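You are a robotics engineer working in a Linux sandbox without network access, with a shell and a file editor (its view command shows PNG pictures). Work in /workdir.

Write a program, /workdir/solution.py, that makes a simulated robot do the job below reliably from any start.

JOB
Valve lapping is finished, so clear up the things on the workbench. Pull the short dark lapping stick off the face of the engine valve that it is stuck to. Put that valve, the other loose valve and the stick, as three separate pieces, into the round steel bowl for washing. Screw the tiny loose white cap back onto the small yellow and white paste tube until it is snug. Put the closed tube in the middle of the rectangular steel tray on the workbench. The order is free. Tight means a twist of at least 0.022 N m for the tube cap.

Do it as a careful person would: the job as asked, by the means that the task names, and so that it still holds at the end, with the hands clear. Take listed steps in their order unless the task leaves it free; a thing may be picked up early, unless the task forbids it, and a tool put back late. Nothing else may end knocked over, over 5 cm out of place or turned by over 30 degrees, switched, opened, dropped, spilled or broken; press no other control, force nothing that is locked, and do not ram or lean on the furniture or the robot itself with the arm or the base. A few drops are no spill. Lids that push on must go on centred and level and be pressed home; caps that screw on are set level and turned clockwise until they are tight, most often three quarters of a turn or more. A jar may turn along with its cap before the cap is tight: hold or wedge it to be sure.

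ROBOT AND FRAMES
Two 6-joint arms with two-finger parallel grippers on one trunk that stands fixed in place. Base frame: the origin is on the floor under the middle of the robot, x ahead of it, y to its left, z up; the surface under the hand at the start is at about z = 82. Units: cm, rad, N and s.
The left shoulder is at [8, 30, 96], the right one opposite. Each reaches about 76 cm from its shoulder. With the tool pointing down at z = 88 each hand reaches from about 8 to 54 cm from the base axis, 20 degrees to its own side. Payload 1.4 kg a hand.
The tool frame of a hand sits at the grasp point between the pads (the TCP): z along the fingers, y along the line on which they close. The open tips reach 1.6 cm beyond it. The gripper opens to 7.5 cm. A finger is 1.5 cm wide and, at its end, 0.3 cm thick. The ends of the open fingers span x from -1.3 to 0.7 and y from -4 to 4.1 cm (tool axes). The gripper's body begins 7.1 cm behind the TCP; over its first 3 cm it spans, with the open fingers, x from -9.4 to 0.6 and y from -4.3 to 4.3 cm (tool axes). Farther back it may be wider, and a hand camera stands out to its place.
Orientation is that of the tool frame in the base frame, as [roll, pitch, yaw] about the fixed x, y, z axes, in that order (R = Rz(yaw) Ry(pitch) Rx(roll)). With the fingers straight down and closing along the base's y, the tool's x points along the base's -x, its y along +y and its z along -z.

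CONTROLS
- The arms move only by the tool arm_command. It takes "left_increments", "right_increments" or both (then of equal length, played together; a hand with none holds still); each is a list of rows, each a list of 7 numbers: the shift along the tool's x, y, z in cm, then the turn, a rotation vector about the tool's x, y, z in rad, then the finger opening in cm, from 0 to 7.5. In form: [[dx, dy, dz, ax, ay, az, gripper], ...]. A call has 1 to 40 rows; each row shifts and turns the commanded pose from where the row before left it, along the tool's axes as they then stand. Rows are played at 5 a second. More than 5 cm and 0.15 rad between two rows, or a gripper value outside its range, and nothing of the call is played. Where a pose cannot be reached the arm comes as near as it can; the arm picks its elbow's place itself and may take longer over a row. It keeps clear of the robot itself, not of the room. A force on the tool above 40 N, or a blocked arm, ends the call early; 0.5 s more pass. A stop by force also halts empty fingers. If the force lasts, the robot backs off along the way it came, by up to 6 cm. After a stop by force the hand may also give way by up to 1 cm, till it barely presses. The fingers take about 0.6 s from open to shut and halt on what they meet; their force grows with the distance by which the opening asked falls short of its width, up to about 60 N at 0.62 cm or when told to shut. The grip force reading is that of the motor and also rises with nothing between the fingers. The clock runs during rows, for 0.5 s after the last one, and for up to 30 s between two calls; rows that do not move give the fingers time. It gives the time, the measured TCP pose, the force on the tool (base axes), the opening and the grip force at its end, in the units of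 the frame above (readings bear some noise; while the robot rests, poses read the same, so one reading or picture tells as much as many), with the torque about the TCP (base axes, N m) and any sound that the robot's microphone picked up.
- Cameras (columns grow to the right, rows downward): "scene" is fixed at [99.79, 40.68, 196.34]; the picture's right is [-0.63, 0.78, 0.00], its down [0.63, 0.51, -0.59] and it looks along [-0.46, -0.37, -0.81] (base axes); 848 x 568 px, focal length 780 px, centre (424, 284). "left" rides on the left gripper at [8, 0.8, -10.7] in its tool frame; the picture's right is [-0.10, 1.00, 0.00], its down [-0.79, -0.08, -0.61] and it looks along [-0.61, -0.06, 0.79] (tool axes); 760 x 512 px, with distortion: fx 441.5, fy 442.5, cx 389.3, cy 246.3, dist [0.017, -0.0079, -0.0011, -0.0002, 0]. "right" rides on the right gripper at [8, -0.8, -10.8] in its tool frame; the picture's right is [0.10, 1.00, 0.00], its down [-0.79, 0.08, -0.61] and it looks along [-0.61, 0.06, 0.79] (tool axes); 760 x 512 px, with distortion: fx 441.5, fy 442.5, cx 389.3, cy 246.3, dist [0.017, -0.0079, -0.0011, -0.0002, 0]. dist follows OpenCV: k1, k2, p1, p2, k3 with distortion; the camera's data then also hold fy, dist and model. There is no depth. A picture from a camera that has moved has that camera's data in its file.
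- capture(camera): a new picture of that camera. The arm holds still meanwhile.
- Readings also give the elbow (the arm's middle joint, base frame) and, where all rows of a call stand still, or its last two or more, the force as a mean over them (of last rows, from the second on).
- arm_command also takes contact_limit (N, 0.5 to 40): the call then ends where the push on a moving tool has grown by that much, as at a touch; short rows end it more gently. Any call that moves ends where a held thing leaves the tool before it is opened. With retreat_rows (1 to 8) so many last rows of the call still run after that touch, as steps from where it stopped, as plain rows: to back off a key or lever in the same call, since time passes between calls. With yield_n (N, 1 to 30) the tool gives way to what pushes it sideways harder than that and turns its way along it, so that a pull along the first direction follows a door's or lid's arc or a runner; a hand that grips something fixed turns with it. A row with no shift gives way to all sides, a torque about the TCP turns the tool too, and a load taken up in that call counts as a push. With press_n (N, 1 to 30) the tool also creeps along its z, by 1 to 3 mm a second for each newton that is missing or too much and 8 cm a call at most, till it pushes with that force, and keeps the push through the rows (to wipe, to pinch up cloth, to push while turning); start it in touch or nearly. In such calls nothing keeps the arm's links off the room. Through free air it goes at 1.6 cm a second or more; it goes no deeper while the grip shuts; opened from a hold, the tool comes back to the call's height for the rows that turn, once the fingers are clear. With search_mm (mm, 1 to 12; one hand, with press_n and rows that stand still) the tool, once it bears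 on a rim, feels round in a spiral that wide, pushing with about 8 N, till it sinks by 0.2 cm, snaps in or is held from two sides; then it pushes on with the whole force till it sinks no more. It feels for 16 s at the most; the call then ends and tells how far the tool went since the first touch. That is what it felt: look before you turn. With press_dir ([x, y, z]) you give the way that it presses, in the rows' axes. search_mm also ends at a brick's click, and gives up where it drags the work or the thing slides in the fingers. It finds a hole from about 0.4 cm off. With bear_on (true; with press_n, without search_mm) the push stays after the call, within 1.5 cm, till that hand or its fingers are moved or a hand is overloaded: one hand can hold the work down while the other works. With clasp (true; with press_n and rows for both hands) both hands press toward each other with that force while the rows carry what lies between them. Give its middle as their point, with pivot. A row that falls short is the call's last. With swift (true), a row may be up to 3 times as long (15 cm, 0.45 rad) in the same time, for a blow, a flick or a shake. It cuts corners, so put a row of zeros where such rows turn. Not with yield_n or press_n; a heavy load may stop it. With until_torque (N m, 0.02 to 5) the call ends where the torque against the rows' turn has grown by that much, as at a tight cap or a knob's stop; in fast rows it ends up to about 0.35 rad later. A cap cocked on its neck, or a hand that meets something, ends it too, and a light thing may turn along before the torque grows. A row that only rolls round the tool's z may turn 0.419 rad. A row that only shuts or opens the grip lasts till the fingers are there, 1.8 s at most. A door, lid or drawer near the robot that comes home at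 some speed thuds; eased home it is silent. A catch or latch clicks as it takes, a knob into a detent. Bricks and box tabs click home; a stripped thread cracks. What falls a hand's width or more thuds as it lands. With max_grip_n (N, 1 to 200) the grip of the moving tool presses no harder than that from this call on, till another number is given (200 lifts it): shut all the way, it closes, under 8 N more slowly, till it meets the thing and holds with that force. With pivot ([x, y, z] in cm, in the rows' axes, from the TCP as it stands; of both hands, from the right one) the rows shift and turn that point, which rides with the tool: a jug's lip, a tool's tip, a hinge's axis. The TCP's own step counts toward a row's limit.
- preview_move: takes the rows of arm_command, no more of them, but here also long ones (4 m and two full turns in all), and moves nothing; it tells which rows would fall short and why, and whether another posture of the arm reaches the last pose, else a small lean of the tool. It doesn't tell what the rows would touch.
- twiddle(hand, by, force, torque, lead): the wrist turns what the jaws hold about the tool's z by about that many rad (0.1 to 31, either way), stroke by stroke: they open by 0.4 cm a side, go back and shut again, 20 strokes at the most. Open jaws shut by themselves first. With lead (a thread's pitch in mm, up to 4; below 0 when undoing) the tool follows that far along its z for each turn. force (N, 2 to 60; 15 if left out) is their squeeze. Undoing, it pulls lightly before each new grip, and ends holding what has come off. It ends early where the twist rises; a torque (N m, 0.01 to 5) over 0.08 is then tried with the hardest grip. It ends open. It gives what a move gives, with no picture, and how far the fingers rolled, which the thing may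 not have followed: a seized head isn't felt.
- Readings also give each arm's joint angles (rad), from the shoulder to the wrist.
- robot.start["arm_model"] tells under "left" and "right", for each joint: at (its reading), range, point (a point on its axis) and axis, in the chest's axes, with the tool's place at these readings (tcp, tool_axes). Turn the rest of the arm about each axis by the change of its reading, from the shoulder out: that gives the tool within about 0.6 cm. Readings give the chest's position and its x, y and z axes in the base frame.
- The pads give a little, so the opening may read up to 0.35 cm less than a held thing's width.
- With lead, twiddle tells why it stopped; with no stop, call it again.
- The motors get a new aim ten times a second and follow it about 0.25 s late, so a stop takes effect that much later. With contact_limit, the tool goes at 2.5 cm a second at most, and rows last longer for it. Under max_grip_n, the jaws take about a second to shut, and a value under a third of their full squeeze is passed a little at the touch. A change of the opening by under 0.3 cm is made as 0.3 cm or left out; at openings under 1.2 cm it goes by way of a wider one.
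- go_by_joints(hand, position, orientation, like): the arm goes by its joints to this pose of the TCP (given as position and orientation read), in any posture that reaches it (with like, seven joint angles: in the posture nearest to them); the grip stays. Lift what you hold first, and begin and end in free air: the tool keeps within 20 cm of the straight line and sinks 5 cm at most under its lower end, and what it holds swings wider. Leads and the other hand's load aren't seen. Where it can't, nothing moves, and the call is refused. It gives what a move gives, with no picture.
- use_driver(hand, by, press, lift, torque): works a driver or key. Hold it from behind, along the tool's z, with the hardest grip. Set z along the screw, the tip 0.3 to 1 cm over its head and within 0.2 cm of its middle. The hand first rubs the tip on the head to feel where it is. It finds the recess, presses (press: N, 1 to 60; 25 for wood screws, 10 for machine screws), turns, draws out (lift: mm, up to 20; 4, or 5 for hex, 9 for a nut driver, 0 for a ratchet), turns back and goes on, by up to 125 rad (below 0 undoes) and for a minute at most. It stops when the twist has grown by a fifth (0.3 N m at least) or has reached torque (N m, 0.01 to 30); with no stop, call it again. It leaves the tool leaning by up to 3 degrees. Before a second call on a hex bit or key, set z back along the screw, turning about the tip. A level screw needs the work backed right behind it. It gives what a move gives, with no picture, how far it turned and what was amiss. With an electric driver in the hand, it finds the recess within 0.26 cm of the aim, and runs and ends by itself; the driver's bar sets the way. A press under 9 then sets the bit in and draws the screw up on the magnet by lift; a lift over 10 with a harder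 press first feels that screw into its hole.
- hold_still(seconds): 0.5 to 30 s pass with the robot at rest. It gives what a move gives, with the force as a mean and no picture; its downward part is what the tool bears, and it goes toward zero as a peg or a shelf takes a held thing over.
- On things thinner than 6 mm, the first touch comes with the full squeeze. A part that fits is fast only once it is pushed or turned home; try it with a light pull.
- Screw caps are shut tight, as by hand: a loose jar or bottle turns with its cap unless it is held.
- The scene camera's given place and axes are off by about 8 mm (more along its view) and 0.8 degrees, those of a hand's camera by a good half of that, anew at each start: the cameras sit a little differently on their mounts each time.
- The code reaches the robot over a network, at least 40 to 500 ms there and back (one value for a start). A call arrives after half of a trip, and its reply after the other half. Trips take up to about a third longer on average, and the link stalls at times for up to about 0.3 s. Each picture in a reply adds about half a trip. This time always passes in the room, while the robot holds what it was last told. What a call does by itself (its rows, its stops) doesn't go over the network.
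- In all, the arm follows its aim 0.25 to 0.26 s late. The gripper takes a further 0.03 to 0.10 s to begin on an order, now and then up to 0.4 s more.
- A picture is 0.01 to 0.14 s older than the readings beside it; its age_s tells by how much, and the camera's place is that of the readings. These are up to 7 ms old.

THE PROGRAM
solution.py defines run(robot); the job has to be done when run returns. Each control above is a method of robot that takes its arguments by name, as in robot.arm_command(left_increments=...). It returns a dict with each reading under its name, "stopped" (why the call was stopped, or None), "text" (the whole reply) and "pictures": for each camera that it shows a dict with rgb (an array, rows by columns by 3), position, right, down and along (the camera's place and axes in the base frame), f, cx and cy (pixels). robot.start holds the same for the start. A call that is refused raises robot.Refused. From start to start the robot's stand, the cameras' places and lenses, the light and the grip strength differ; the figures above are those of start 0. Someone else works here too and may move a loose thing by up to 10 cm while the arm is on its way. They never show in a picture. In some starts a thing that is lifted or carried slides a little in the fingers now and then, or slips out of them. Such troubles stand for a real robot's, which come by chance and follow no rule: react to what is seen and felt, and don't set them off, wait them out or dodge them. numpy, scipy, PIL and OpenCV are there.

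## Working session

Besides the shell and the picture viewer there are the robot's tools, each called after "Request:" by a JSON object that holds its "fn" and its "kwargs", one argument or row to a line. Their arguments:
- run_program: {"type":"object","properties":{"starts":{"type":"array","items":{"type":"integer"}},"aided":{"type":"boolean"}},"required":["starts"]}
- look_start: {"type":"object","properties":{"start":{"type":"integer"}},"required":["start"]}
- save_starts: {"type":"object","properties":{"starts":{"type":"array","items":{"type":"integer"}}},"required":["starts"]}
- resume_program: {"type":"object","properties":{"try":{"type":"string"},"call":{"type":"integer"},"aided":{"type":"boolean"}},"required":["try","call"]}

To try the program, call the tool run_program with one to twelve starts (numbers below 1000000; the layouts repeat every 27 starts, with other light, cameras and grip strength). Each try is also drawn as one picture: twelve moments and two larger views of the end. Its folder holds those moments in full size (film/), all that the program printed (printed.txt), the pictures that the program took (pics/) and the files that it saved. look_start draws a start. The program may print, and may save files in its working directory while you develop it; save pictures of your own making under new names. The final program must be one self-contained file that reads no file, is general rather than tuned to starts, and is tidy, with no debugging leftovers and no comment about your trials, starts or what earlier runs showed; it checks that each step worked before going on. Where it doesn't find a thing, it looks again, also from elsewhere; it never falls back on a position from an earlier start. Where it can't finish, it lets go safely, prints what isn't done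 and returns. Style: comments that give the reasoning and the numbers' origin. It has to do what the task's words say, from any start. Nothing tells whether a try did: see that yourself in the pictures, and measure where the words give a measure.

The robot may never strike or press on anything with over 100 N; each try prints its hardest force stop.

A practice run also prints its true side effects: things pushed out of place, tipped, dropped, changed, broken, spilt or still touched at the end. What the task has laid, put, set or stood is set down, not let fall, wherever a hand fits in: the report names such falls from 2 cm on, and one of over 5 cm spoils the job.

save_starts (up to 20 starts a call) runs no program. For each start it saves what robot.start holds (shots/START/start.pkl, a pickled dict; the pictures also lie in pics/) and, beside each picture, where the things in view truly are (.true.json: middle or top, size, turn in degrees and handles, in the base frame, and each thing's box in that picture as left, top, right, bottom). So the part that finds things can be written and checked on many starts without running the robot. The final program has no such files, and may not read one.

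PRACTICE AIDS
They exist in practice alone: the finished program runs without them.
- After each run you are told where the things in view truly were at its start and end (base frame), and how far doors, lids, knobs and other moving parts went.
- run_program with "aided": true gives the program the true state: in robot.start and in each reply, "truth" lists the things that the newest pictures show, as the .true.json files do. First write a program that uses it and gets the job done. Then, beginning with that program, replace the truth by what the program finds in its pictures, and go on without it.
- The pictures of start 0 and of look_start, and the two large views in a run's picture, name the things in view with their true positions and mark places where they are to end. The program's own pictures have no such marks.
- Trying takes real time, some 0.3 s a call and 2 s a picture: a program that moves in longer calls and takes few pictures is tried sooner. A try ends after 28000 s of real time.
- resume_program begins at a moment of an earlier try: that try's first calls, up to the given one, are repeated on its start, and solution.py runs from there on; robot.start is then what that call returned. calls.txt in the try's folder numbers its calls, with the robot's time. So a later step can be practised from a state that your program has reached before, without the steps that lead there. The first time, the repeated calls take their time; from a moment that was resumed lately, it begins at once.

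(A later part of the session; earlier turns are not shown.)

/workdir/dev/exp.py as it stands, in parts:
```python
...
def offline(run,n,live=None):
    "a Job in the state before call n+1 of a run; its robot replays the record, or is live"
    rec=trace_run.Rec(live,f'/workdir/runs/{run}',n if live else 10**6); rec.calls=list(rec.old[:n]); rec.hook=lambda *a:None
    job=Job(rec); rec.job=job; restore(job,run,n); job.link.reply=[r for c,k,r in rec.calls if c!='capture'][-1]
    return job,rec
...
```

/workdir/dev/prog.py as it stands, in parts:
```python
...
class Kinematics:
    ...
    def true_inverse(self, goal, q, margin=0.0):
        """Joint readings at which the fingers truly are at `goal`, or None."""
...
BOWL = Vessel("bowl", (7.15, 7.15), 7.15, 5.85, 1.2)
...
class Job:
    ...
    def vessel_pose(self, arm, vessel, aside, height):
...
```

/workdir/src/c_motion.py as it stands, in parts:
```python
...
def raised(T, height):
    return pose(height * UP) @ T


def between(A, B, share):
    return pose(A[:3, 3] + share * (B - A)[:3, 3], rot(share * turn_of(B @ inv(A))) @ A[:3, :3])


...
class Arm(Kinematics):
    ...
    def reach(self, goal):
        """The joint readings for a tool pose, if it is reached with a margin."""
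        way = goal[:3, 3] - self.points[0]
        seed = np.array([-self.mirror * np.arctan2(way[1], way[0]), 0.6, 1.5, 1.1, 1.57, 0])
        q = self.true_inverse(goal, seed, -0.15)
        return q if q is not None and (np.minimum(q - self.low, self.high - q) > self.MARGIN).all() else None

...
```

```bash
cd /workdir; cat src/c_motion.py
```

```text
from b_things import *  # BUILD: drop


# ---------------------------------------------------------------- moving the arms

class Setback(Exception):
    """A step went wrong in a way that another try may mend."""


class Link:
    """The robot and its latest readings."""

    def __init__(self, robot):
        self.robot, self.reply = robot, robot.start

    def command(self, **arguments):
        try:
            self.reply = self.robot.arm_command(**arguments)
        except self.robot.Refused as refusal:
            raise Setback(f"a move was refused ({refusal})") from refusal
        return self.reply


def downward(yaw, tilt=0.0, lean=0.0):
    """The fingers pointing down; at yaw 0 they close along y and a tilt points them ahead."""
    return rot(yaw * UP) @ rot([0, -tilt, 0]) @ rot([lean, 0, 0]) @ np.diag([-1.0, 1.0, -1.0])


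def raised(T, height):
    return pose(height * UP) @ T


def between(A, B, share):
    return pose(A[:3, 3] + share * (B - A)[:3, 3], rot(share * turn_of(B @ inv(A))) @ A[:3, :3])


def distance(A, B):
    """How far two tool poses are apart; a turn counts by what it does 8 cm from the pads."""
    return np.hypot(np.linalg.norm((A - B)[:3, 3]), 8 * np.linalg.norm(turn_of(A @ inv(B))))


def hand_hull(opening):
    """Points on the outside of a hand: fingers as measured, body as given, camera as a ball."""
    z = np.linspace(1.6, -6.2, 9)
    front = np.c_[0.65 + 0 * z, np.interp(z, [-4.5, -1.3, 1.6], [2.2, 0.85, 0.32]), z]
    back = np.c_[-0.7 - 0.83 * (1.6 - z), 0.32 + 0 * z, z]
    finger = np.r_[front, back, (front + back) / 2, front * [1, 0, 1]]
    body = list(itertools.product(np.linspace(-9.4, 0.7, 8), np.linspace(-4.4, 4.4, 7), [-7.0]))
    rail = list(itertools.product(np.linspace(-9.4, 0.7, 8), (-5.5, 5.5), [-10.0]))
    ball = [9, 0, -12] + 3.2 * unit(np.array([p for p in itertools.product((-1, 0, 1), repeat=3) if any(p)]))
    return np.r_[on_finger(finger, opening, 1), on_finger(finger, opening, -1), body, rail, ball]


def room(points, things):
    """The least distance from a cloud of points (last axis but one) to any of the things."""
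    gaps = [shape.gap(apply(inv(T), points)).min(axis=-1) for shape, T in things.items()]
    return np.min(gaps + [np.full(points.shape[:-2], 99.0)], axis=0)


class Arm(Kinematics):
    """One arm, moved by where its fingers truly are."""

    PARKED = np.array([0, 0, 1.8, 1.25, 1.57, 0])
    MARGIN = np.array([0.1, 0.1, 0.35, 0.06, 0.25, 0.08])  # from the joints' stops and from a straight arm
    SLACK = np.array([3, 12, 2, 3, 4, 4]) * 1e-3  # by how much friction makes each joint trail, measured

    def __init__(self, link, side):
        super().__init__(link.robot.start, side)
        self.link, self.opening = link, 7.5
        self.lead = np.zeros(6)  # how far the command has been put ahead to make up for that
        self.load, self.grip = None, None  # what it holds, and that thing's pose in the tool frame

    @property
    def q(self):
        return np.array(self.link.reply[self.side + "_joint angles"])[JOINTS]

    @property
    def tool(self):
        return self.true_tool(self.q, read_tool(self.link.reply, self.side))

    @property
    def width(self):
        return self.link.reply[self.side + "_width"]

    def hull(self, opening=None):
        points = hand_hull(self.width if opening is None else opening)
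        return points if self.load is None else np.r_[points, apply(self.grip, self.load.hull)]

    def reach(self, goal):
        """The joint readings for a tool pose, if it is reached with a margin."""
        way = goal[:3, 3] - self.points[0]
        seed = np.array([-self.mirror * np.arctan2(way[1], way[0]), 0.6, 1.5, 1.1, 1.57, 0])
        q = self.true_inverse(goal, seed, -0.15)
        return q if q is not None and (np.minimum(q - self.low, self.high - q) > self.MARGIN).all() else None

    def above(self, goal, height):
        """A reachable pose over a goal, tipped outward if the wrist or the arm's length needs it."""
        across = unit(np.cross(goal[:3, 3] - self.points[0], UP))
        for tilt in (0, 0.12, 0.25, 0.4):
            over = pose(goal[:3, 3] + height * UP, rot(tilt * across) @ goal[:3, :3])
            if self.reach(over) is not None:
                return over
        return None

    def view(self):
        picture = self.link.robot.capture(camera=self.side)["pictures"][self.side]
        return View(picture, self, self.q, self.width)

    def play(self, path, **options):
        """Go through a list of joint readings. The rows are steps from the commanded pose,
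        so whatever the command already has in hand against sag and friction stays."""
        reads = [self.forward(path[0] + self.lead)]
        for q, change in zip(path[1:], np.diff(path, axis=0)):
            self.lead = self.lead + np.clip(np.sign(change) * self.SLACK - self.lead, -1.5 * abs(change), 1.5 * abs(change))
            reads.append(self.forward(q + self.lead))
        steps = [inv(A) @ B for A, B in zip(reads, reads[1:])]
        rows = [[*map(float, T[:3, 3]), *map(float, turn_of(T)), self.opening] for T in steps]
        for start in range(0, len(rows), 40):
            reply = self.link.command(**{self.side + "_increments": rows[start:start + 40]}, **options)
            if reply["stopped"]:
                raise Setback(f"the {self.side} arm stopped ({reply['stopped']})")

    def follow(self, poses, **options):
        """Go through a list of true tool poses, the first of which stands for the present one."""
        path = [self.q]
        for goal in poses:
            path.append(self.true_inverse(goal, path[-1], -0.15))
            if path[-1] is None:
                raise Setback(f"the {self.side} arm cannot follow a path")
        self.play(path[1:], **options)

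    def line(self, goal, pace=1.5):
        now = self.tool
        count = int(max(distance(now, goal) / pace, np.linalg.norm(turn_of(goal @ inv(now))) / 0.1)) + 1
        self.follow([between(now, goal, share) for share in np.linspace(0, 1, count + 1)])

    def settle(self, goal, tolerance=0.12, pace=1.5):
        """Go straight to a pose and work off what the soft joints leave over."""
        self.line(goal, pace)
        spent = 0
        for _ in range(8):
            miss = distance(self.tool, goal)
            if miss < tolerance or spent > 2.5:  # more than sag and friction explain: it bears on something
                break
            spent += miss
            self.line(goal)
        return distance(self.tool, goal)

    def swing(self, q, things):
        """Go by the joints, with the shoulder raised on the way as far as the things call for."""
        start, hull = self.q, self.hull()
        shares = np.linspace(0, 1, 41)[:, None]
        for hump in np.arange(0, 0.45, 0.05):
            path = start + (q - start) * shares
            path[:, 1] -= hump * np.minimum(1, 5 * np.minimum(shares, 1 - shares))[:, 0]
            points = np.array([apply(self.true_tool(p), hull) for p in path])
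            free = np.minimum(room(points, things), points[..., 2].min(axis=1) - BENCH)
            if (free > np.minimum(2.5, np.minimum(free[0] + 8 * shares, free[-1] + 8 * (1 - shares)))[:, 0] - 0.3).all():
                break
        reads = [self.forward(p) for p in path]
        effort = np.cumsum([0] + [max(np.linalg.norm((A - B)[:3, 3]) / 3, np.linalg.norm(turn_of(A @ inv(B))) / 0.1)
                                  for A, B in zip(reads, reads[1:])]) + 1e-9 * np.arange(41)
        even = np.linspace(0, 1, int(1.3 * effort[-1]) + 3)
        eased = (even - 0.1 * np.sin(2 * np.pi * even) / 1.1) * effort[-1]
        self.play(np.array([np.interp(eased, effort, joint) for joint in path.T]).T)

    def travel(self, goal, things):
        q = self.reach(goal)
        if q is None:
            raise Setback(f"a pose is out of the {self.side} arm's reach")
        self.swing(q, things)

    def fingers(self, opening, **options):
        self.opening = float(opening)
        self.play([self.q] * 3, **options)
```

```bash
cd /workdir; sed -n 1,330p src/d_job.py
```

```text
from c_motion import *  # BUILD: drop


# ---------------------------------------------------------------- the job

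# How each thing is taken: where along its axis, the opening to come down with, the squeeze
# in N and the width that the shut fingers then read.
GRIPS = {LOOSE_VALVE: (2.4, 2.4, 40, 0.4), FREED_VALVE: (2.4, 2.4, 40, 0.4), STICK: (-3.1, 2.6, 40, 0.7),
         PAIR: (-3.1, 2.6, 40, 0.7), TUBE: (-1.8, 4.6, 20, 2.7), CAP: (0.42, 3.2, 10, 1.41)}
FOR_BOWL = (LOOSE_VALVE, FREED_VALVE, STICK, PAIR)
SEEN = 0.55  # a thing that is there fits by 0.6 to 0.95, other things by less

# Joint readings that turn each joint both ways and show both cameras the middle of the bench.
SURVEY = np.array([[0.3, 0.0, 1.8, 1.25, 1.6, 0.3], [0.35, 0.75, 0.9, 1.2, 1.7, -1.2],
                   [0.75, 0.3, 1.5, 1.05, 1.55, -1.1], [0.8, 0.4, 1.3, 1.35, 1.6, 0.65],
                   [0.75, 0.5, 1.3, 1.2, 1.55, 1.7], [0.45, 0.25, 1.95, 0.4, 0.9, 0.5]])
SWEEP = [(x, y) for x in (34, 46, 58) for y in (-26, -9, 9, 26)]


def middle_of(shape, T):
    return apply(T, shape.middle)


def rolled(T, up):
    """The pose of a round thing, turned about its axis so that its z is nearest to `up`."""
    y = unit(np.cross(up, T[:3, 0]))
    return pose(T[:3, 3], np.c_[T[:3, 0], y, np.cross(T[:3, 0], y)])


def about_x(angle, shift=0.0):
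    return step([shift, 0, 0, angle, 0, 0])


def in_hand(tool):
    """The freedom of a held thing: it can slide and swivel between the pads, and little else."""
    return tool, np.array([0.3, 0.1, 0.3, 0.04, 0.1, 0.03])


class Job:
    def __init__(self, robot):
        self.link = Link(robot)
        self.left, self.right = self.arms = [Arm(self.link, side) for side in ("left", "right")]
        self.known = {}  # where each thing on the bench was last seen

    def other(self, arm):
        return self.right if arm is self.left else self.left

    def besides(self, *shapes):
        return {shape: T for shape, T in self.known.items() if shape not in shapes}

    # ------------------------------------------------------------ looking

    def survey(self):
        """Calibrate both arms on the wood's grain, and get a first idea of where things are."""
        views = []
        for arm in self.arms[::-1]:
            for q in SURVEY:
                arm.swing(q, {})
                views.append(arm.view())
            arm.swing(arm.PARKED, {})
            if calibrate_mount(arm, [view for view in views if view.arm is arm]) < 0.7:
                raise Setback(f"the {arm.side} camera does not show its fingers clearly")
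        for view in views:
            view.locate()
        if calibrate_arms(self.arms, views) < 200:
            raise Setback("too few marks on the bench top agree")
        for shape in (BOWL, TRAY, TUBE, PAIR, LOOSE_VALVE, CAP):
            self.notice(shape, views, 0.45)

    def notice(self, shape, views, needed=SEEN):
        """Search the views for a thing, and remember where it is."""
        T, fit = search(shape, views, self.besides(shape), self.known.get(shape))
        if fit > needed:
            self.known[shape] = T
        return fit > needed

    def look_at(self, point, far):
        """A view from about `far` with the point in its upper half, which the fingers leave free."""
        aim = np.array([8, 0, -10.7]) + far * np.array([-0.39, 0, 0.92])
        for arm in sorted(self.arms, key=lambda arm: 25 * (arm.load is not None) - arm.mirror * point[1]):
            ahead = np.arctan2(*(point - arm.points[0])[1::-1])
            options = []
            for yaw, tilt, lean in itertools.product((0, -0.8, 0.8, -1.5, 1.5), (-0.2, 0, 0.2, 0.4), (0, -0.3, 0.3)):
                R = downward(ahead + yaw, tilt, lean)
                options.append((0.2 * abs(yaw) + abs(tilt + 0.2) + abs(lean), pose(point - R @ aim, R)))
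            tool = self.choose(arm, options, arm.hull(), self.known, 2.5, 1.5)
            if tool is not None:
                self.go(arm, tool)
                return [arm.view()]
        return []

    def find(self, shape):
        """Look where a thing was last seen, then all over the bench, nearest places first."""
        near = 30 if isinstance(shape, Vessel) else 23

        def look_closely():
            return self.notice(shape, self.look_at(middle_of(shape, self.known[shape]), near))

        if shape in self.known and look_closely():
            return
        last = middle_of(shape, self.known.pop(shape))[:2] if shape in self.known else np.array([40, 0])
        for spot in [last] + sorted(SWEEP, key=lambda spot: np.linalg.norm(spot - last)):
            if self.notice(shape, self.look_at(np.r_[spot, BENCH], 32), 0.45) and look_closely():
                return
            self.known.pop(shape, None)
        raise Setback(f"the {shape.name} is nowhere to be seen")

    # ------------------------------------------------------------ planning

    def choose(self, arm, options, hull, things, wanted=0.8, least=0.15, also=lambda tool: True):
        """The cheapest of (cost, tool pose) that is in reach and clear; a narrow gap costs extra."""
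        if not options:
            return None
        costs, tools = zip(*options)
        free = room(np.array([apply(tool, hull) for tool in tools]), things)
        for k in np.argsort(costs + np.maximum(wanted - free, 0)):
            if free[k] > least and arm.reach(tools[k]) is not None and also(tools[k]):
                return tools[k]
        return None

    def grasp_for(self, arm, shape, T, any_way=False):
        """The tool pose for taking a lying thing as the next step needs it, or just anyhow."""
        spot, opening = apply(T, [GRIPS[shape][0], 0, 0]), GRIPS[shape][1]
        hull = hand_hull(opening)
        if shape is CAP:
            ahead = np.arctan2(*(spot - arm.points[0])[1::-1])
            yaws = [(0.1 * abs(yaw), ahead + yaw) for yaw in np.arange(-1.8, 1.81, 0.3)]
        else:  # the tube's nozzle has to stand out on the fingers' straight side
            yaws = [(0, heading_of(T) + np.pi)] + [(0, heading_of(T))] * (any_way or shape is not TUBE)
        # The bowl is so far out that the hand gets there tilted: take its pieces tilted, too.
        best = 0.35 if shape in FOR_BOWL and not any_way else 0
        slants = [(0, 0)] if shape in (CAP, TUBE) and not any_way else list(
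            itertools.product((-0.2, 0, 0.18, 0.35, 0.5), (0, -0.15, 0.15)))
        options = []
        for (cost, yaw), (tilt, lean) in itertools.product(yaws, slants):
            R = downward(yaw, tilt, lean)
            lowest = (hand_hull(GRIPS[shape][3] if lean == 0 else opening) @ R[2]).min()
            depth = (BENCH + 0.18 - lowest - spot[2]) / -R[2, 2]  # the fingertips just clear the top
            if depth < 1.42:
                options.append((cost + abs(tilt - best) + 3 * abs(lean), pose(spot - depth * R[:, 2], R)))
        return self.choose(arm, options, hull, self.besides(shape), also=lambda tool: arm.above(tool, 4.5) is not None)

    def put_for(self, arm, spots, floor, yaws, height, also=lambda T: True):
        """The tool pose for setting the load down with its middle over one of (cost, x, y)."""
        shape, hull = arm.load, arm.hull(arm.width + 1.2)
        resting = middle_of(shape, shape.rest)[2]
        options = []
        for (turn_cost, yaw), tilt, lean in itertools.product(yaws, np.arange(-0.2, 0.7, 0.1), np.arange(-0.45, 0.5, 0.15)):
            R = downward(yaw, tilt, lean)
            middle, z = R @ middle_of(shape, arm.grip), floor + 0.15 - (hull @ R[2]).min()
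            fall = z + middle[2] - floor - resting
            if fall < (0.3 if shape is CAP else 1.5):
                options += [(cost + turn_cost + fall + 0.5 * abs(lean), pose([x - middle[0], y - middle[1], z], R))
                            for cost, x, y in spots]
        options = sorted(options, key=lambda option: option[0])[:3000]
        return self.choose(arm, options, hull, self.known,
                           also=lambda tool: arm.above(tool, height) is not None and also(tool @ arm.grip))

    def free_spots(self, x, y, radius):
        """Places on the bench round (x, y), by their distance, with nothing within a radius."""
        grid = bench_grid((35, 47), (y - 12, y + 13), 3, BENCH + 0.5).reshape(-1, 3)
        free = np.min([other.beyond_rim(apply(inv(T), grid)) for other, T in self.known.items()] + [99 + 0 * grid[:, 0]], axis=0)
        cost = 0.04 * np.hypot(grid[:, 0] - x, grid[:, 1] - y) + 0.5 * np.maximum(radius - free, 0)
        return [(cost[k], *grid[k, :2]) for k in np.argsort(cost)[:6]]

    # ------------------------------------------------------------ handling

    def park(self, arm):
        """Out of the other arm's way; a load waits low over the bench, where a slip does no harm."""
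        if arm.load is None:
            if np.abs(arm.q - arm.PARKED).max() > 0.15:
                arm.swing(arm.PARKED, self.known)
        elif arm.mirror * arm.tool[1, 3] < 17:
            yaws = [(0.1 * abs(yaw), yaw) for yaw in np.arange(-1.2, 1.3, 0.4)]
            tool = self.put_for(arm, self.free_spots(38, arm.mirror * 30, 6), BENCH, yaws, 2)
            if tool is None:
                raise Setback(f"the {arm.side} hand finds no place to wait")
            arm.travel(arm.above(tool, 2), self.known)

    def go(self, arm, tool):
        self.park(self.other(arm))
        arm.travel(tool, self.known)

    def still_holds(self, arm):
        shape = arm.load
        if arm.width < 0.45 * GRIPS[shape][3]:
            raise Setback(f"the {shape.name} has slipped out of the {arm.side} hand")

    def shut_on(self, arm, shape, T):
        _, opening, force, width = GRIPS[shape]
        arm.fingers(0, max_grip_n=force)
        if not abs(arm.width - width) < 0.2 + 0.15 * width:
            arm.fingers(opening)
            raise Setback(f"the {arm.side} hand missed the {shape.name}")
        grip = inv(arm.tool) @ T
        grip[1, 3] = 0  # the pads draw it to their middle
        arm.load, arm.grip = shape, rolled(grip, [1, 0, 0] if shape is CAP else [0, 0, -1])
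        self.known.pop(shape, None)

    def take(self, arm, shape, any_way=False):
        """Pick a thing up. It is looked at from just above and again between the fingers,
        since it may have been moved while the hand was on its way."""
        if arm.load is shape:
            return
        sure = shape in self.known
        for _ in range(6):
            if not sure:
                self.find(shape)
            grasp = self.grasp_for(arm, shape, self.known[shape], any_way)
            if grasp is None:
                if any_way:
                    break
                self.bring_within_reach(arm, shape)
                continue
            arm.opening = GRIPS[shape][1]
            self.go(arm, arm.above(grasp, 4.5))
            before = self.known[shape]
            sure = self.notice(shape, [arm.view()])
            grasp = self.grasp_for(arm, shape, self.known[shape], any_way) if sure else None
            if grasp is None or distance(before, self.known[shape]) > 2:
                continue
            arm.settle(raised(grasp, 1.2), 0.25)
            arm.settle(grasp, pace=0.6)
            T, fit = confirm(shape, self.known[shape], [arm.view()])
            if fit < 0.4:
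                arm.line(raised(arm.tool, 4))
                sure = False
                continue
            self.shut_on(arm, shape, T)
            arm.line(raised(arm.tool, 2.5), 0.8)
            self.still_holds(arm)
            return
        raise Setback(f"the {arm.side} hand gets no hold of the {shape.name}")

    def set_down(self, arm, tool, height):
        """From above, lower the load to a tool pose, let go and come back up."""
        arm.settle(raised(tool, 1.0), 0.3)
        arm.settle(tool, 0.2, 0.6)
        self.still_holds(arm)
        shape, T = arm.load, arm.tool @ arm.grip
        arm.fingers(arm.width + 1.2)
        arm.load = None
        arm.line(raised(tool, 1.5), 0.8)
        arm.line(arm.above(tool, height))
        return shape, T

    def lay_on_bench(self, arm, y, also=lambda T: True):
        shape = arm.load
        yaws = [(0.05 * abs(yaw), yaw) for yaw in np.arange(-3, 3.1, 0.3)]

        def at_rest(T):
            return lying(shape, *place_of(shape, T))

        tool = self.put_for(arm, self.free_spots(39, y, 6.5), BENCH, yaws, 3, lambda T: also(at_rest(T)))
        if tool is None:
            raise Setback(f"there is no place for the {shape.name} on the bench")
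        self.go(arm, arm.above(tool, 3))
        self.known[shape] = at_rest(self.set_down(arm, tool, 4.5)[1])

    def lay_ready(self, carrier, taker):
        """Lay the carrier's load where the taker gets the hold on it that it needs."""
        shape = carrier.load
        self.lay_on_bench(carrier, 3 * taker.mirror, lambda T: self.grasp_for(taker, shape, T) is not None)

    def bring_within_reach(self, taker, shape):
        for carrier in (taker, self.other(taker)):
            if self.grasp_for(carrier, shape, self.known[shape], True) is not None:
                if carrier.load is not None:
                    self.lay_on_bench(carrier, 12 * carrier.mirror)
                self.take(carrier, shape, True)
                self.lay_ready(carrier, taker)
                return
        self.find(shape)

    def put_into(self, arm, vessel, aside):
        """Set the load down on a vessel's floor, `aside` from its middle across the arm's reach."""
        height, sure = vessel.height + 2.5, vessel in self.known
        for _ in range(4):
            if not sure:
                self.find(vessel)
            before = self.known[vessel]
            tool = self.vessel_pose(arm, vessel, aside, height)
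            self.go(arm, arm.above(tool, height))
            self.still_holds(arm)
            sure = self.notice(vessel, [arm.view()])
            if sure and np.linalg.norm((before - self.known[vessel])[:2, 3]) < 1.5:
                return self.set_down(arm, self.vessel_pose(arm, vessel, aside, height), height)
        raise Setback(f"the {vessel.name} is not where it was seen")

    def vessel_pose(self, arm, vessel, aside, height):
        centre = self.known[vessel][:3, 3]
        out = unit((centre - arm.points[0]) * [1, 1, 0])
        ahead = np.arctan2(out[1], out[0])
        # Pieces in the bowl lie side by side, so they keep to one direction.
        yaws = np.arange(-0.2, 0.21, 0.1) if vessel is BOWL else np.arange(-1.8, 1.81, 0.3)
        spots = [(0.5 * abs(shift) + abs(aside * (1 - share)), *(centre + shift * out + share * aside * np.cross(UP, out))[:2])
                 for shift in (0, -0.6, 0.6, -1.2) for share in (1, 0.7)]
        tool = self.put_for(arm, spots, BENCH + 0.2, [(0.05 * abs(yaw), ahead + yaw) for yaw in yaws], height)
        if tool is None:
            raise Setback(f"the {arm.side} hand cannot reach into the {vessel.name}")
        return tool

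    def measure(self, things, freedoms):
        """Fit things that are in the hands to both cameras' views."""
        views = [arm.view() for arm in self.arms]
        hands = [(arm.tool, arm.width) for arm in self.arms]
        return fit_outlines(things, freedoms, views, (10, 6, 3, 2), hands)

    # ------------------------------------------------------------ the valves and the stick

    def wash(self, shape, aside):
        self.take(self.left, shape)
        self.put_into(self.left, BOWL, aside)

    def pull_apart(self):
        """Hold the stick with the left hand, take the stem with the right and draw it off."""
        left, right = self.left, self.right
        self.take(left, PAIR)
        side = np.sign(left.grip[0, 0])  # 1 if the stem points to the camera's side of the hand
        stem = pose([3.2, 0, 0.85], downward(np.pi * (side > 0)))  # the right tool, in the pair's frame
        # The hands lean 50 degrees each to its own side, so that their bodies pass each other.
        lean = side * np.radians(50)
        options = []
        for x, y, z, yaw in itertools.product((36, 39, 42), (-8, -4, 0, 4, 8), (4.5, 6, 8), (-0.25, 0, 0.25)):
            T = pose([x, y, BENCH + z], rot((yaw + np.pi * (side > 0)) * UP))
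            cost = 0.03 * np.hypot(x - 39, y) + 0.15 * z + abs(yaw)
            options.append((cost, T @ about_x(lean) @ inv(left.grip)))

        def second(tool):
            return tool @ left.grip @ about_x(-2 * lean) @ stem
```

```bash
cd /workdir; sed -n 331,800p src/d_job.py
```

```text
        def right_fits(tool):
            return right.reach(second(tool)) is not None and room(apply(second(tool), hand_hull(2.4)), self.known) > 1.2

        tool = self.choose(left, options, left.hull(), self.known, 2, 1.2, right_fits)
        if tool is None:
            raise Setback("there is no room for both hands")
        self.go(left, tool)
        left.settle(tool, 0.3)
        self.still_holds(left)
        right.opening = 3.0
        right.travel(second(left.tool) @ pose([0, 0, -6]), self.known)
        for back in (2.5, 0):
            right.settle(second(left.tool) @ pose([0, 0, -back]), 0.2)
            (T,), (fit,) = self.measure([(PAIR, left.tool @ left.grip)], [in_hand(left.tool)])
            if fit < 0.35:
                raise Setback("the valve is not where the stick should hold it")
            left.grip = inv(left.tool) @ T
        right.settle(second(left.tool), 0.08)
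        self.shut_on(right, FREED_VALVE, left.tool @ left.grip)
        along = (left.tool @ left.grip)[:3, 0]
        start = (right.tool - left.tool)[:3, 3] @ along
        for _ in range(3):
            right.line(pose(3 * along) @ right.tool, 0.5)
            if (right.tool - left.tool)[:3, 3] @ along - start > 2:
                break
        else:
            raise Setback("the stick does not come off")
        self.still_holds(left)
        self.still_holds(right)
        left.load = STICK
        right.line(right.tool @ pose([0, 0, -3]))

    # ------------------------------------------------------------ the tube

    # The tube is held nozzle up, leaning 20 degrees toward the left arm.
    TUBE_HOLD = pose([34, 3, 95.5], rot([0, 0, np.radians(30)]) @ rot([np.radians(-20), 0, 0])
                     @ np.array([[0, -1, 0], [0, 0, -1], [1, 0, 0.0]]))
    # Turns of the left hand about the nozzle: a stroke's start and end, which keep it clear
    # of the right hand, and where both cameras see cap and nozzle.
    FIRST, LOOK, LAST = np.radians([-125, -175, -260])
    CAP_GRIP = pose([0, 0, 1.78], np.array([[0, 0, 1], [0, 1, 0], [-1, 0, 0.0]]))

    def over_nozzle(self, turn, height, grip):
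        return self.right.tool @ self.right.grip @ about_x(turn, height) @ inv(grip)

    def turn_cap(self, first, last, height, grip, advance=0.0):
        shares = np.linspace(0, 1, int(abs(last - first) / 0.12) + 2)
        self.left.follow([self.over_nozzle(first + s * (last - first), height - s * advance, grip) for s in shares])

    def start_cap(self):
        left, right = self.left, self.right
        self.take(left, CAP)
        self.take(right, TUBE)
        self.go(right, self.TUBE_HOLD @ inv(right.grip))
        right.settle(self.TUBE_HOLD @ inv(right.grip), 0.4)
        left.travel(self.over_nozzle(self.LOOK, 4, left.grip), self.known)
        for height in (1.2, 0.5):
            left.settle(self.over_nozzle(self.LOOK, height, left.grip))
            for arm in self.arms:
                self.still_holds(arm)
            poses, fits = self.measure([(arm.load, arm.tool @ arm.grip) for arm in self.arms],
                                       [in_hand(arm.tool) for arm in self.arms])
            for arm, T in zip(self.arms, poses):
                arm.grip = inv(arm.tool) @ T
            if min(fits) < 0.5:
                raise Setback("cap and tube are not seen clearly in the hands")
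        self.turn_cap(self.LOOK, self.FIRST, 0.5, left.grip)
        left.settle(self.over_nozzle(self.FIRST, 0.25, left.grip), 0.08)
        # The cap seats 0.2 cm down; a command 1 cm past that presses with about 3 N.
        left.follow([self.over_nozzle(self.FIRST, h, left.grip) for h in np.linspace(0.25, -1.2, 6)])
        self.turn_cap(self.FIRST, self.LAST, -0.2, left.grip)
        left.follow([self.over_nozzle(self.LAST, h, left.grip) for h in np.linspace(-1.2, 1.2, 6)])
        lifted = (inv(right.tool @ right.grip) @ left.tool @ left.grip)[0, 3]
        if lifted > 0.1:
            raise Setback("the cap has not caught the thread")
        left.follow([self.over_nozzle(self.LAST, h, left.grip) for h in np.linspace(1.2, 0, 3)])

    def tighten_cap(self):
        left, right = self.left, self.right
        depth, grip = -0.27, self.CAP_GRIP
        for stroke in range(8):
            left.fingers(2.8)
            left.load = None
            left.settle(self.over_nozzle(self.LAST, depth + 1.5, grip), 0.4)
            self.turn_cap(self.LAST, self.LOOK, depth + 1.5, grip)
            self.still_holds(right)
            tube = right.tool @ right.grip
            (tube, cap), fits = self.measure([(TUBE, tube), (CAP, tube @ about_x(0, depth))],
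                                             [in_hand(right.tool), (tube, np.array([0.2, 0.1, 0.1, 0.001, 0.03, 0.03]))])
            right.grip = inv(right.tool) @ tube
            before, depth = depth, (inv(tube) @ cap)[0, 3]
            if stroke >= 4 and before - depth < 0.03:
                return
            self.turn_cap(self.LOOK, self.FIRST, depth + 1.5, grip)
            left.settle(self.over_nozzle(self.FIRST, depth, grip), 0.1)
            self.shut_on(left, CAP, right.tool @ right.grip @ about_x(0, depth))
            self.turn_cap(self.FIRST, self.LAST, depth, grip, 0.1)
        raise Setback("the cap does not get tight")

    def tube_to_tray(self):
        self.left.line(self.left.tool @ pose([0, 0, -4]))
        self.put_into(self.right, TRAY, 0)


def run(robot):
    job = Job(robot)
    job.survey()
    job.wash(LOOSE_VALVE, 2.2)
    job.pull_apart()
    job.lay_ready(job.right, job.left)
    job.wash(STICK, 0)
    job.wash(FREED_VALVE, -2.2)
    job.start_cap()
    job.tighten_cap()
    job.tube_to_tray()
    job.park(job.right)
```

```bash
cd /workdir; cat dev/build.py dev/trace_run.py dev/exp.py dev/calls.py dev/pics.py; cat solution.py; ls runs
```

```text
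"python3 dev/build.py [final]  -> solution.py (dev wrapper or the self-contained file)"
import sys,glob,os,time,shutil
os.chdir('/workdir')
text=''.join(''.join(l for l in open(f) if 'BUILD: drop' not in l) for f in sorted(glob.glob('src/[a-z]_*.py')))
if 'final' in sys.argv: open('solution.py','w').write(text)
else:
    open('solution.py','w').write(text+"\n\nimport sys; sys.path.insert(0,'/workdir/dev'); import trace_run\nrun=trace_run.wrap(globals(),%s)\n"%(sys.argv[1] if len(sys.argv)>1 else 'None'))
open('dev/prog.py','w').write(text)
"dev wrapper: records replies, logs steps to log.txt; replay=(run folder, n calls) replays those first"
import pickle,time,functools,traceback,numpy as np,cv2,os,sys
np.set_printoptions(precision=2,suppress=True,linewidth=200)
class Rec:
    def __init__(s,robot,old=None,n=0):
        s.robot=robot; s.Refused=robot.Refused if robot else RuntimeError; s.calls=[]; s.n=n; s.now=0
        s.start,s.old=pickle.load(open(old+'/rec.pkl','rb')) if old else (robot.start,[])
    job=None
    def keep(s):
        j=s.job; nm=lambda x:None if x is None else x.name
        s.__dict__.setdefault('states',{})[len(s.calls)]=j and dict(known={k.name:T for k,T in j.known.items()},arms=[{k:(nm(v) if k=='load' else np.copy(v) if isinstance(v,np.ndarray) else v) for k,v in vars(a).items() if k!='link'} for a in j.arms])
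    def __getattr__(s,n):
        def g(**k):
            i=len(s.calls); s.keep()
            if i<s.n:
                if i>=len(s.old): raise SystemExit('end of record')
                if s.old[i][0]!=n or set(s.old[i][1])!=set(k): raise SystemExit(f'replay differs at call {i+1}: {n} {list(k)} vs {s.old[i][0]} {list(s.old[i][1])}')
                r=s.old[i][2]
            else: r=getattr(s.robot,n)(**k)
            s.calls.append((n,k,r)); s.now=r.get('time',s.now); s.hook(n,k,r); return r
        return g
def short(a):
    if hasattr(a,'side'): return a.side
    if hasattr(a,'name'): return a.name
    if isinstance(a,np.ndarray) and a.shape==(4,4): return 'T%s x%s'%(a[:3,3],a[:3,0])
    if isinstance(a,np.ndarray): return str(a) if a.size<8 else '..'
    if isinstance(a,(float,np.floating)): return '%.2f'%a
    if isinstance(a,(tuple,list)): return '('+', '.join(short(b) for b in a)+')' if len(a)<4 else '..'
    if isinstance(a,(int,bool,str,np.bool_,type(None))): return str(a)
    return '.'
def instrument(G,rec,out):
    def log(*a): print('%3d %5.0fs'%(len(rec.calls),rec.now),*a,file=out,flush=True)
    def hook(n,k,r):
        if r.get('stopped'): log('   STOP',r['stopped'])
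        for a,b in r.items():
            if 'reach' in a or a=='heard': log('   !',a,b)
    rec.hook=hook; G['LOG']=log
    def traced(f,name,before,args=True):
        @functools.wraps(f)
        def g(*a,**k):
            txt=' '.join(x for x in (short(b) for b in a) if x not in('.','..')) if args else ''
            if before: log(name,txt)
            n=len(rec.calls); t=time.process_time()
            try: r=f(*a,**k)
            except G['Setback'] as e:
                if not getattr(e,'told',0): log('  SETBACK in',name,e); e.told=1
                raise
            if not before: log('  ',name,txt,'->',short(r),'(%d calls %.1fs)'%(len(rec.calls)-n,time.process_time()-t))
            return r
        return g
    J,A=G['Job'],G['Arm']; init=J.__init__
    def init2(j,robot): init(j,robot); rec.job=j
    J.__init__=init2
    for n,f in list(vars(J).items()):
        if callable(f) and not n.startswith('_') and n not in('other','besides','choose','notice','free_spots','still_holds','over_nozzle','go','park','grasp_for','put_for','vessel_pose','measure','turn_cap','shut_on'): setattr(J,n,traced(f,n,True))
    for n in('calibrate_mount','calibrate_arms'): G[n]=traced(G[n],n,False,False)
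    def after(o,n,fmt):
        f=getattr(o,n) if not isinstance(o,dict) else o[n]
        def g(*a,**k):
            c=len(rec.calls); r=f(*a,**k); log('  ',n,fmt(r,*a,**k),'[%d]'%(len(rec.calls)-c)); return r
        o.__setitem__(n,g) if isinstance(o,dict) else setattr(o,n,g)
    inv,turn_of=G['inv'],G['turn_of']
    after(G,'search',lambda r,sh,*a,**k:'%s %s %.2f'%(sh.name,None if r[0] is None else G['place_of'](sh,r[0]),r[1]))
    after(A,'settle',lambda r,arm,goal,*a,**k:'%s %s miss %s %s q %s'%(arm.side,goal[:3,3],(arm.tool-goal)[:3,3],np.degrees(turn_of(arm.tool@inv(goal))).round(1),arm.q))
    after(A,'fingers',lambda r,arm,*a,**k:'%s w %.2f'%(arm.side,arm.width))
    def tq(job):
        r=job.link.reply; T=job.left.tool; return 'F %s Tz %.3f'%(np.array(r['left_wrist_force'])@T[:3,:3],np.array(r['left_ft_torque'])@T[:3,2])
    after(J,'turn_cap',lambda r,job,a,b,*c:'%.0f>%.0f %s'%(np.degrees(a),np.degrees(b),tq(job)))
    def ms(r,job,things,*a,**k):
        o=[]
        for (sh,_),T,f in zip(things,*r):
            arm=job.right if sh.name=='tube' else job.left; g=inv(arm.tool)@T; o.append('%s in %s %s x%s fit %.2f'%(sh.name,arm.side,g[:3,3],g[:3,0].round(3),f))
        if len(things)==2:
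            k=int(things[0][0].name=='cap'); D=inv(r[0][k])@r[0][1-k]; o.append('cap on tube %s tilt %.1f'%(D[:3,3].round(3),np.degrees(np.arccos(min(1,D[0,0])))))
        return ' | '.join(o)
    after(J,'measure',ms)
def wrap(G,replay):
    inner=G['run']
    def run(robot):
        rec=Rec(robot,*(replay or ())); out=open('log.txt','w'); instrument(G,rec,out)
        try: inner(rec)
        except Exception: print(traceback.format_exc().splitlines()[-1]); print(traceback.format_exc(),file=out)
        finally: pickle.dump((rec.start,rec.calls),open('rec.pkl','wb')); rec.keep(); pickle.dump(rec.states,open('states.pkl','wb')); out.close()
    return run
if __name__=='__main__':
    import prog
    rec=Rec(None,sys.argv[1],10**6); instrument(vars(prog),rec,sys.stdout)
    try: prog.run(rec)
    finally: os.path.exists(sys.argv[1]+'/states.pkl') or pickle.dump(rec.states,open(sys.argv[1]+'/states.pkl','wb'))
import sys,pickle,traceback; sys.path.insert(0,'/workdir/dev')
import prog,trace_run; from prog import *
SHAPES={s.name:s for s in vars(prog).values() if isinstance(s,(Rod,Vessel))}
def restore(job,run,n):
    st=pickle.load(open(f'/workdir/runs/{run}/states.pkl','rb'))[n]; job.known={SHAPES[k]:T for k,T in st['known'].items()}
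    for a,d in zip(job.arms,st['arms']): vars(a).update(d); a.load=SHAPES.get(d['load'])
def offline(run,n,live=None):
    "a Job in the state before call n+1 of a run; its robot replays the record, or is live"
    rec=trace_run.Rec(live,f'/workdir/runs/{run}',n if live else 10**6); rec.calls=list(rec.old[:n]); rec.hook=lambda *a:None
    job=Job(rec); rec.job=job; restore(job,run,n); job.link.reply=[r for c,k,r in rec.calls if c!='capture'][-1]
    return job,rec
def resume(run,n,f):
    def go(robot):
        job,rec=offline(run,n,robot); out=open('log.txt','w'); trace_run.instrument(vars(prog),rec,out)
        try: f(job)
        except Exception: print(traceback.format_exc().splitlines()[-1]); print(traceback.format_exc(),file=out)
        finally: pickle.dump((rec.start,rec.calls),open('rec.pkl','wb')); rec.keep(); pickle.dump(rec.states,open('states.pkl','wb')); out.close()
    return go
"python3 dev/calls.py RUN first last: readings"
import sys,pickle,numpy as np
np.set_printoptions(precision=2,suppress=True,linewidth=200)
st,c=pickle.load(open(sys.argv[1]+'/rec.pkl','rb'))
for i in range(int(sys.argv[2])-1,min(len(c),int(sys.argv[3]))):
    n,k,r=c[i]
    if n=='capture': print(i+1,'pic',k['camera'],[(t['name'],t['centre'],t.get('tilt')) for t in r.get('truth',[]) if any(w in t['name'] for w in sys.argv[4:])]); continue
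    if n!='arm_command': print(i+1,n,r['time'],r['left_width'],r['left_grasp_force'],r['stopped']); continue
    h='left' if 'left_increments' in k else 'right'; rows=np.array(k[h+'_increments'])
    print(i+1,r['time'],h[0],len(rows),rows[:,:3].sum(0),np.degrees(rows[:,3:6].sum(0)).round(1),'->',r[h+'_position'],r[h+'_orientation'],'F',r[h+'_wrist_force'],'w',r[h+'_width'],r[h+'_grasp_force'],r.get('heard',''),r['stopped'] or '')
"python3 dev/pics.py RUN first last [cols scale]: montage of the pictures of calls first..last"
import sys,pickle; sys.path.insert(0,'/workdir/dev'); from mont import mont
st,c=pickle.load(open(sys.argv[1]+'/rec.pkl','rb')); a,b=int(sys.argv[2]),int(sys.argv[3])
P=[(i+1,k['camera'],r['pictures'][k['camera']]['rgb']) for i,(n,k,r) in enumerate(c) if n=='capture' and a<=i+1<=b]
mont([p[2] for p in P],'/workdir/dev/o.png',int(sys.argv[4]) if len(sys.argv)>4 else 3,float(sys.argv[5]) if len(sys.argv)>5 else .6,[f'{p[0]} {p[1]}' for p in P])
import sys; sys.path.insert(0,'/workdir/dev')
from exp import *
def f(job):
    L=job.left; L.view()
    for i in range(3): job.link.robot.hold_still(seconds=1.5); L.view()
    for i in range(6): L.line(raised(L.tool,0.8),0.4); L.view()
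    for i in range(4): L.line(L.tool@L.grip@about_x(-.2)@inv(L.grip),0.8); L.view()
run=resume('015_start5',67,f)
003_start0
004_start0
005_start5
006_start5
007_start5
008_start5
009_start5
010_start5
011_start5
012_start5
013_start5
014_start0
014_start1
014_start2
014_start3
014_start4
014_start5
014_start6
014_start7
015_start2
015_start5
016_start3
016_start5
017_start3
018_start5
```

```bash
cd /workdir; tail -40 runs/015_start2/log.txt; cat runs/015_start5/log.txt | head -70
```

```text
 37   105s set_down left T[63.44 30.87 84.41] x[-0.9   0.2  -0.39] 8.35
 37   105s   SETBACK in set_down the left arm cannot follow a path
Traceback (most recent call last):
  File "/workdir/dev/trace_run.py", line 75, in run
    try: inner(rec)
         ~~~~~^^^^^
  File "solution.py", line 1289, in run
    job.wash(LOOSE_VALVE, 2.2)
    ~~~~~~~~^^^^^^^^^^^^^^^^^^
  File "/workdir/dev/trace_run.py", line 40, in g
    try: r=f(*a,**k)
           ~^^^^^^^^
  File "solution.py", line 1163, in wash
    self.put_into(self.left, BOWL, aside)
    ~~~~~~~~~~~~~^^^^^^^^^^^^^^^^^^^^^^^^
  File "/workdir/dev/trace_run.py", line 40, in g
    try: r=f(*a,**k)
           ~^^^^^^^^
  File "solution.py", line 1137, in put_into
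    return self.set_down(arm, self.vessel_pose(arm, vessel, aside, height), height)
           ~~~~~~~~~~~~~^^^^^^^^^^^^^^^^^^^^^^^^^^^^^^^^^^^^^^^^^^^^^^^^^^^^^^^^^^^
  File "/workdir/dev/trace_run.py", line 40, in g
    try: r=f(*a,**k)
           ~^^^^^^^^
  File "solution.py", line 1087, in set_down
    arm.settle(raised(tool, 1.0), 0.3)
    ~~~~~~~~~~^^^^^^^^^^^^^^^^^^^^^^^^
  File "/workdir/dev/trace_run.py", line 54, in g
    c=len(rec.calls); r=f(*a,**k); log('  ',n,fmt(r,*a,**k),'[%d]'%(len(rec.calls)-c)); return r
                        ~^^^^^^^^
  File "solution.py", line 815, in settle
    self.line(goal, pace)
    ~~~~~~~~~^^^^^^^^^^^^
  File "solution.py", line 811, in line
    self.follow([between(now, goal, share) for share in np.linspace(0, 1, count + 1)])
    ~~~~~~~~~~~^^^^^^^^^^^^^^^^^^^^^^^^^^^^^^^^^^^^^^^^^^^^^^^^^^^^^^^^^^^^^^^^^^^^^^^
  File "solution.py", line 805, in follow
    raise Setback(f"the {self.side} arm cannot follow a path")
<run_path>.Setback: the left arm cannot follow a path

  0     0s survey 
 13    30s    calibrate_mount  -> 0.97 (0 calls 0.3s)
 26    60s    calibrate_mount  -> 0.99 (0 calls 0.4s)
 26    60s    calibrate_arms  -> 2045 (0 calls 8.1s)
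 26    60s    search bowl [57.78 18.53  0.  ] 0.87 [0]
 26    60s    search tray [ 56.24 -21.6    1.58] 0.91 [0]
 26    60s    search tube [ 40.14 -14.76  -1.74] 0.93 [0]
 26    60s    search stick with its valve [47.81  5.37 -0.4 ] 0.66 [0]
 26    60s    search loose valve [42.73 16.5   1.56] 0.80 [0]
 26    60s    search cap [39.97  0.33  0.  ] 0.94 [0]
 26    60s wash loose valve 2.20
 26    60s take left loose valve
 28    93s    search loose valve [42.69 16.34  1.55] 0.87 [0]
 30    96s    settle left [42.66 14.87 85.11] miss [ 0.15 -0.17  0.01] [-0.1 -0.3 -0.3] q [ 0.38  0.52  1.68  0.81  1.25 -1.24] [2]
 39   105s    settle left [42.66 14.87 83.91] miss [ 0.16 -0.17  0.03] [-0.2 -0.4 -0.1] q [ 0.38  0.54  1.7   0.76  1.25 -1.23] [9]
 41   108s    fingers left w 0.38 [1]
 42   109s put_into left bowl 2.20
 44   114s    search bowl [58.01 18.75  0.  ] 0.75 [0]
 44   114s set_down left T[59.19 20.76 84.44] x[-0.9   0.19 -0.39] 8.35
 45   117s    settle left [59.19 20.76 85.44] miss [-0.08  0.19 -0.04] [0.3 0.  0.5] q [ 0.19  0.97  0.9   0.86  1.57 -0.06] [1]
 54   125s    settle left [59.19 20.76 84.44] miss [0.09 0.07 0.08] [-0.1 -0.   0. ] q [ 0.18  0.99  0.92  0.83  1.56 -0.07] [9]
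 55   126s    fingers left w 1.60 [1]
 57   129s pull_apart 
 57   129s take left stick with its valve
 59   132s    search stick with its valve [47.73  5.35 -0.43] 0.80 [0]
 61   135s    settle left [40.71  8.57 85.11] miss [-0.1   0.06 -0.07] [ 0.  -0.   0.2] q [0.57 0.47 1.76 0.55 1.62 0.1 ] [2]
 64   138s    settle left [40.71  8.57 83.91] miss [-0.1   0.03  0.02] [ 0.   0.2 -0.1] q [0.57 0.5  1.77 0.52 1.61 0.09] [3]
 66   140s    fingers left w 0.68 [1]
 68   144s    STOP stopped in row 6 (left hand): the held thing left the tool; the commanded pose is now the measured one
 68   144s   SETBACK in pull_apart the left arm stopped (stopped in row 6 (left hand): the held thing left the tool; the commanded pose is now the measured one)
Traceback (most recent call last):
  File "/workdir/dev/trace_run.py", line 75, in run
    try: inner(rec)
         ~~~~~^^^^^
  File "solution.py", line 1290, in run
    job.pull_apart()
    ~~~~~~~~~~~~~~^^
  File "/workdir/dev/trace_run.py", line 40, in g
    try: r=f(*a,**k)
           ~^^^^^^^^
  File "solution.py", line 1188, in pull_apart
    self.go(left, tool)
    ~~~~~~~^^^^^^^^^^^^
  File "solution.py", line 1032, in go
    arm.travel(tool, self.known)
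    ~~~~~~~~~~^^^^^^^^^^^^^^^^^^
  File "solution.py", line 847, in travel
    self.swing(q, things)
    ~~~~~~~~~~^^^^^^^^^^^
  File "solution.py", line 841, in swing
    self.play(np.array([np.interp(eased, effort, joint) for joint in path.T]).T)
    ~~~~~~~~~^^^^^^^^^^^^^^^^^^^^^^^^^^^^^^^^^^^^^^^^^^^^^^^^^^^^^^^^^^^^^^^^^^^
  File "solution.py", line 797, in play
    raise Setback(f"the {self.side} arm stopped ({reply['stopped']})")
<run_path>.Setback: the left arm stopped (stopped in row 6 (left hand): the held thing left the tool; the commanded pose is now the measured one)
```

```bash
cd /workdir; head -22 runs/015_start2/log.txt; cat > dev/t27.py <<'E'
import sys; sys.path.insert(0,'/workdir/dev')
from exp import *
import subprocess
job,rec=offline('015_start2',37)
L=job.left
tool=job.vessel_pose(L,BOWL,2.2,8.35)
print(tool, L.reach(tool), L.q, L.tool)
now=L.tool; goal=raised(tool,1)
q=L.q
for s in np.linspace(0,1,7):
    g=between(now,goal,s); print(s,L.true_inverse(g,q,-0.15),L.reach(g))
E
ls runs/015_start2; python3 dev/t27.py
```

```text
  0     0s survey 
 13    28s    calibrate_mount  -> 0.99 (0 calls 0.6s)
 26    58s    calibrate_mount  -> 0.98 (0 calls 0.6s)
 26    58s    calibrate_arms  -> 2791 (0 calls 7.7s)
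 26    58s    search bowl [62.33 28.59  0.  ] 0.90 [0]
 26    58s    search tray [ 60.77 -11.44   1.58] 0.90 [0]
 26    58s    search tube [44.78 -4.48 -1.74] 0.89 [0]
 26    58s    search stick with its valve [52.26 15.69 -0.44] 0.68 [0]
 26    58s    search loose valve [47.27 26.64  1.56] 0.79 [0]
 26    58s    search cap [44.51 10.52  0.  ] 0.90 [0]
 26    58s wash loose valve 2.20
 26    58s take left loose valve
 28    91s    search loose valve [47.15 26.59  1.56] 0.89 [0]
 30    94s    settle left [47.13 25.12 85.11] miss [-0.01 -0.16 -0.16] [-0.1  0.1 -0.3] q [ 0.09  0.62  1.52  0.94  1.19 -1.51] [2]
 32    96s    settle left [47.13 25.12 83.91] miss [-0.01 -0.02 -0.  ] [-0.1  0.1 -0.1] q [ 0.09  0.63  1.54  0.91  1.19 -1.51] [2]
 34    98s    fingers left w 0.39 [1]
 35    99s put_into left bowl 2.20
 37   105s    search bowl [62.74 28.98  0.  ] 0.76 [0]
 37   105s set_down left T[63.44 30.87 84.41] x[-0.9   0.2  -0.39] 8.35
 37   105s   SETBACK in set_down the left arm cannot follow a path
Traceback (most recent call last):
  File "/workdir/dev/trace_run.py", line 75, in run
calls.txt
film
film.png
log.txt
pics
printed.txt
rec.pkl
solution.pyTraceback (most recent call last):
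  File "/workdir/dev/t27.py", line 4, in <module>
    job,rec=offline('015_start2',37)
            ~~~~~~~^^^^^^^^^^^^^^^^^
  File "/workdir/dev/exp.py", line 10, in offline
    job=Job(rec); rec.job=job; restore(job,run,n); job.link.reply=[r for c,k,r in rec.calls if c!='capture'][-1]
                               ~~~~~~~^^^^^^^^^^^
  File "/workdir/dev/exp.py", line 5, in restore
    st=pickle.load(open(f'/workdir/runs/{run}/states.pkl','rb'))[n]; job.known={SHAPES[k]:T for k,T in st['known'].items()}
                   ~~~~^^^^^^^^^^^^^^^^^^^^^^^^^^^^^^^^^^^^^^^^
FileNotFoundError: [Errno 2] No such file or directory: '/workdir/runs/015_start2/states.pkl'
```

```bash
cd /workdir; python3 dev/trace_run.py runs/015_start2 2>&1 | tail -3; python3 dev/t27.py
```

```text
  File "/workdir/dev/prog.py", line 810, in follow
    raise Setback(f"the {self.side} arm cannot follow a path")
prog.Setback: the left arm cannot follow a pathTraceback (most recent call last):
  File "/workdir/dev/t27.py", line 4, in <module>
    job,rec=offline('015_start2',37)
            ~~~~~~~^^^^^^^^^^^^^^^^^
  File "/workdir/dev/exp.py", line 10, in offline
    job=Job(rec); rec.job=job; restore(job,run,n); job.link.reply=[r for c,k,r in rec.calls if c!='capture'][-1]
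                               ~~~~~~~^^^^^^^^^^^
  File "/workdir/dev/exp.py", line 5, in restore
    st=pickle.load(open(f'/workdir/runs/{run}/states.pkl','rb'))[n]; job.known={SHAPES[k]:T for k,T in st['known'].items()}
       ~~~~~~~~~~~~~~~~~~~~~~~~~~~~~~~~~~~~~~~~~~~~~~~~~~~~~~~~~^^^
KeyError: 37
```

```bash
cd /workdir; sed -i "s/    finally: os.path.exists(sys.argv\[1\]+'\/states.pkl') or pickle.dump/    finally: rec.keep(); os.path.exists(sys.argv[1]+'\/states.pkl') or pickle.dump/" dev/trace_run.py; rm runs/015_start2/states.pkl; python3 dev/trace_run.py runs/015_start2 2>&1 | tail -1; python3 dev/t27.py
```

```text
prog.Setback: the left arm cannot follow a path
[[-0.9   0.16  0.41 63.44]
 [ 0.2   0.98  0.06 30.87]
 [-0.39  0.14 -0.91 84.41]
 [ 0.    0.    0.    1.  ]] [ 0.02  1.24  0.43  1.02  1.6  -0.2 ] [ 0.04  1.03  0.48  1.05  1.64 -0.11] [[-0.85  0.05  0.53 63.32]
 [ 0.12  0.99  0.1  30.29]
 [-0.52  0.15 -0.84 94.43]
 [ 0.    0.    0.    1.  ]]
0.0 [ 0.03  1.03  0.48  1.05  1.65 -0.11] [ 0.03  1.03  0.48  1.05  1.65 -0.11]
0.16666666666666666 [ 0.03  1.05  0.49  1.04  1.64 -0.13] [ 0.03  1.05  0.49  1.04  1.64 -0.13]
0.3333333333333333 [ 0.03  1.08  0.49  1.03  1.63 -0.14] [ 0.03  1.08  0.49  1.03  1.63 -0.14]
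0.5 [ 0.03  1.11  0.48  1.03  1.62 -0.15] [ 0.03  1.11  0.48  1.03  1.62 -0.15]
0.6666666666666666 [ 0.02  1.16  0.45  1.04  1.61 -0.17] [ 0.02  1.16  0.45  1.04  1.61 -0.17]
0.8333333333333333 [ 0.02  1.21  0.39  1.07  1.61 -0.18] [ 0.02  1.21  0.4   1.07  1.61 -0.18]
1.0 None None
```

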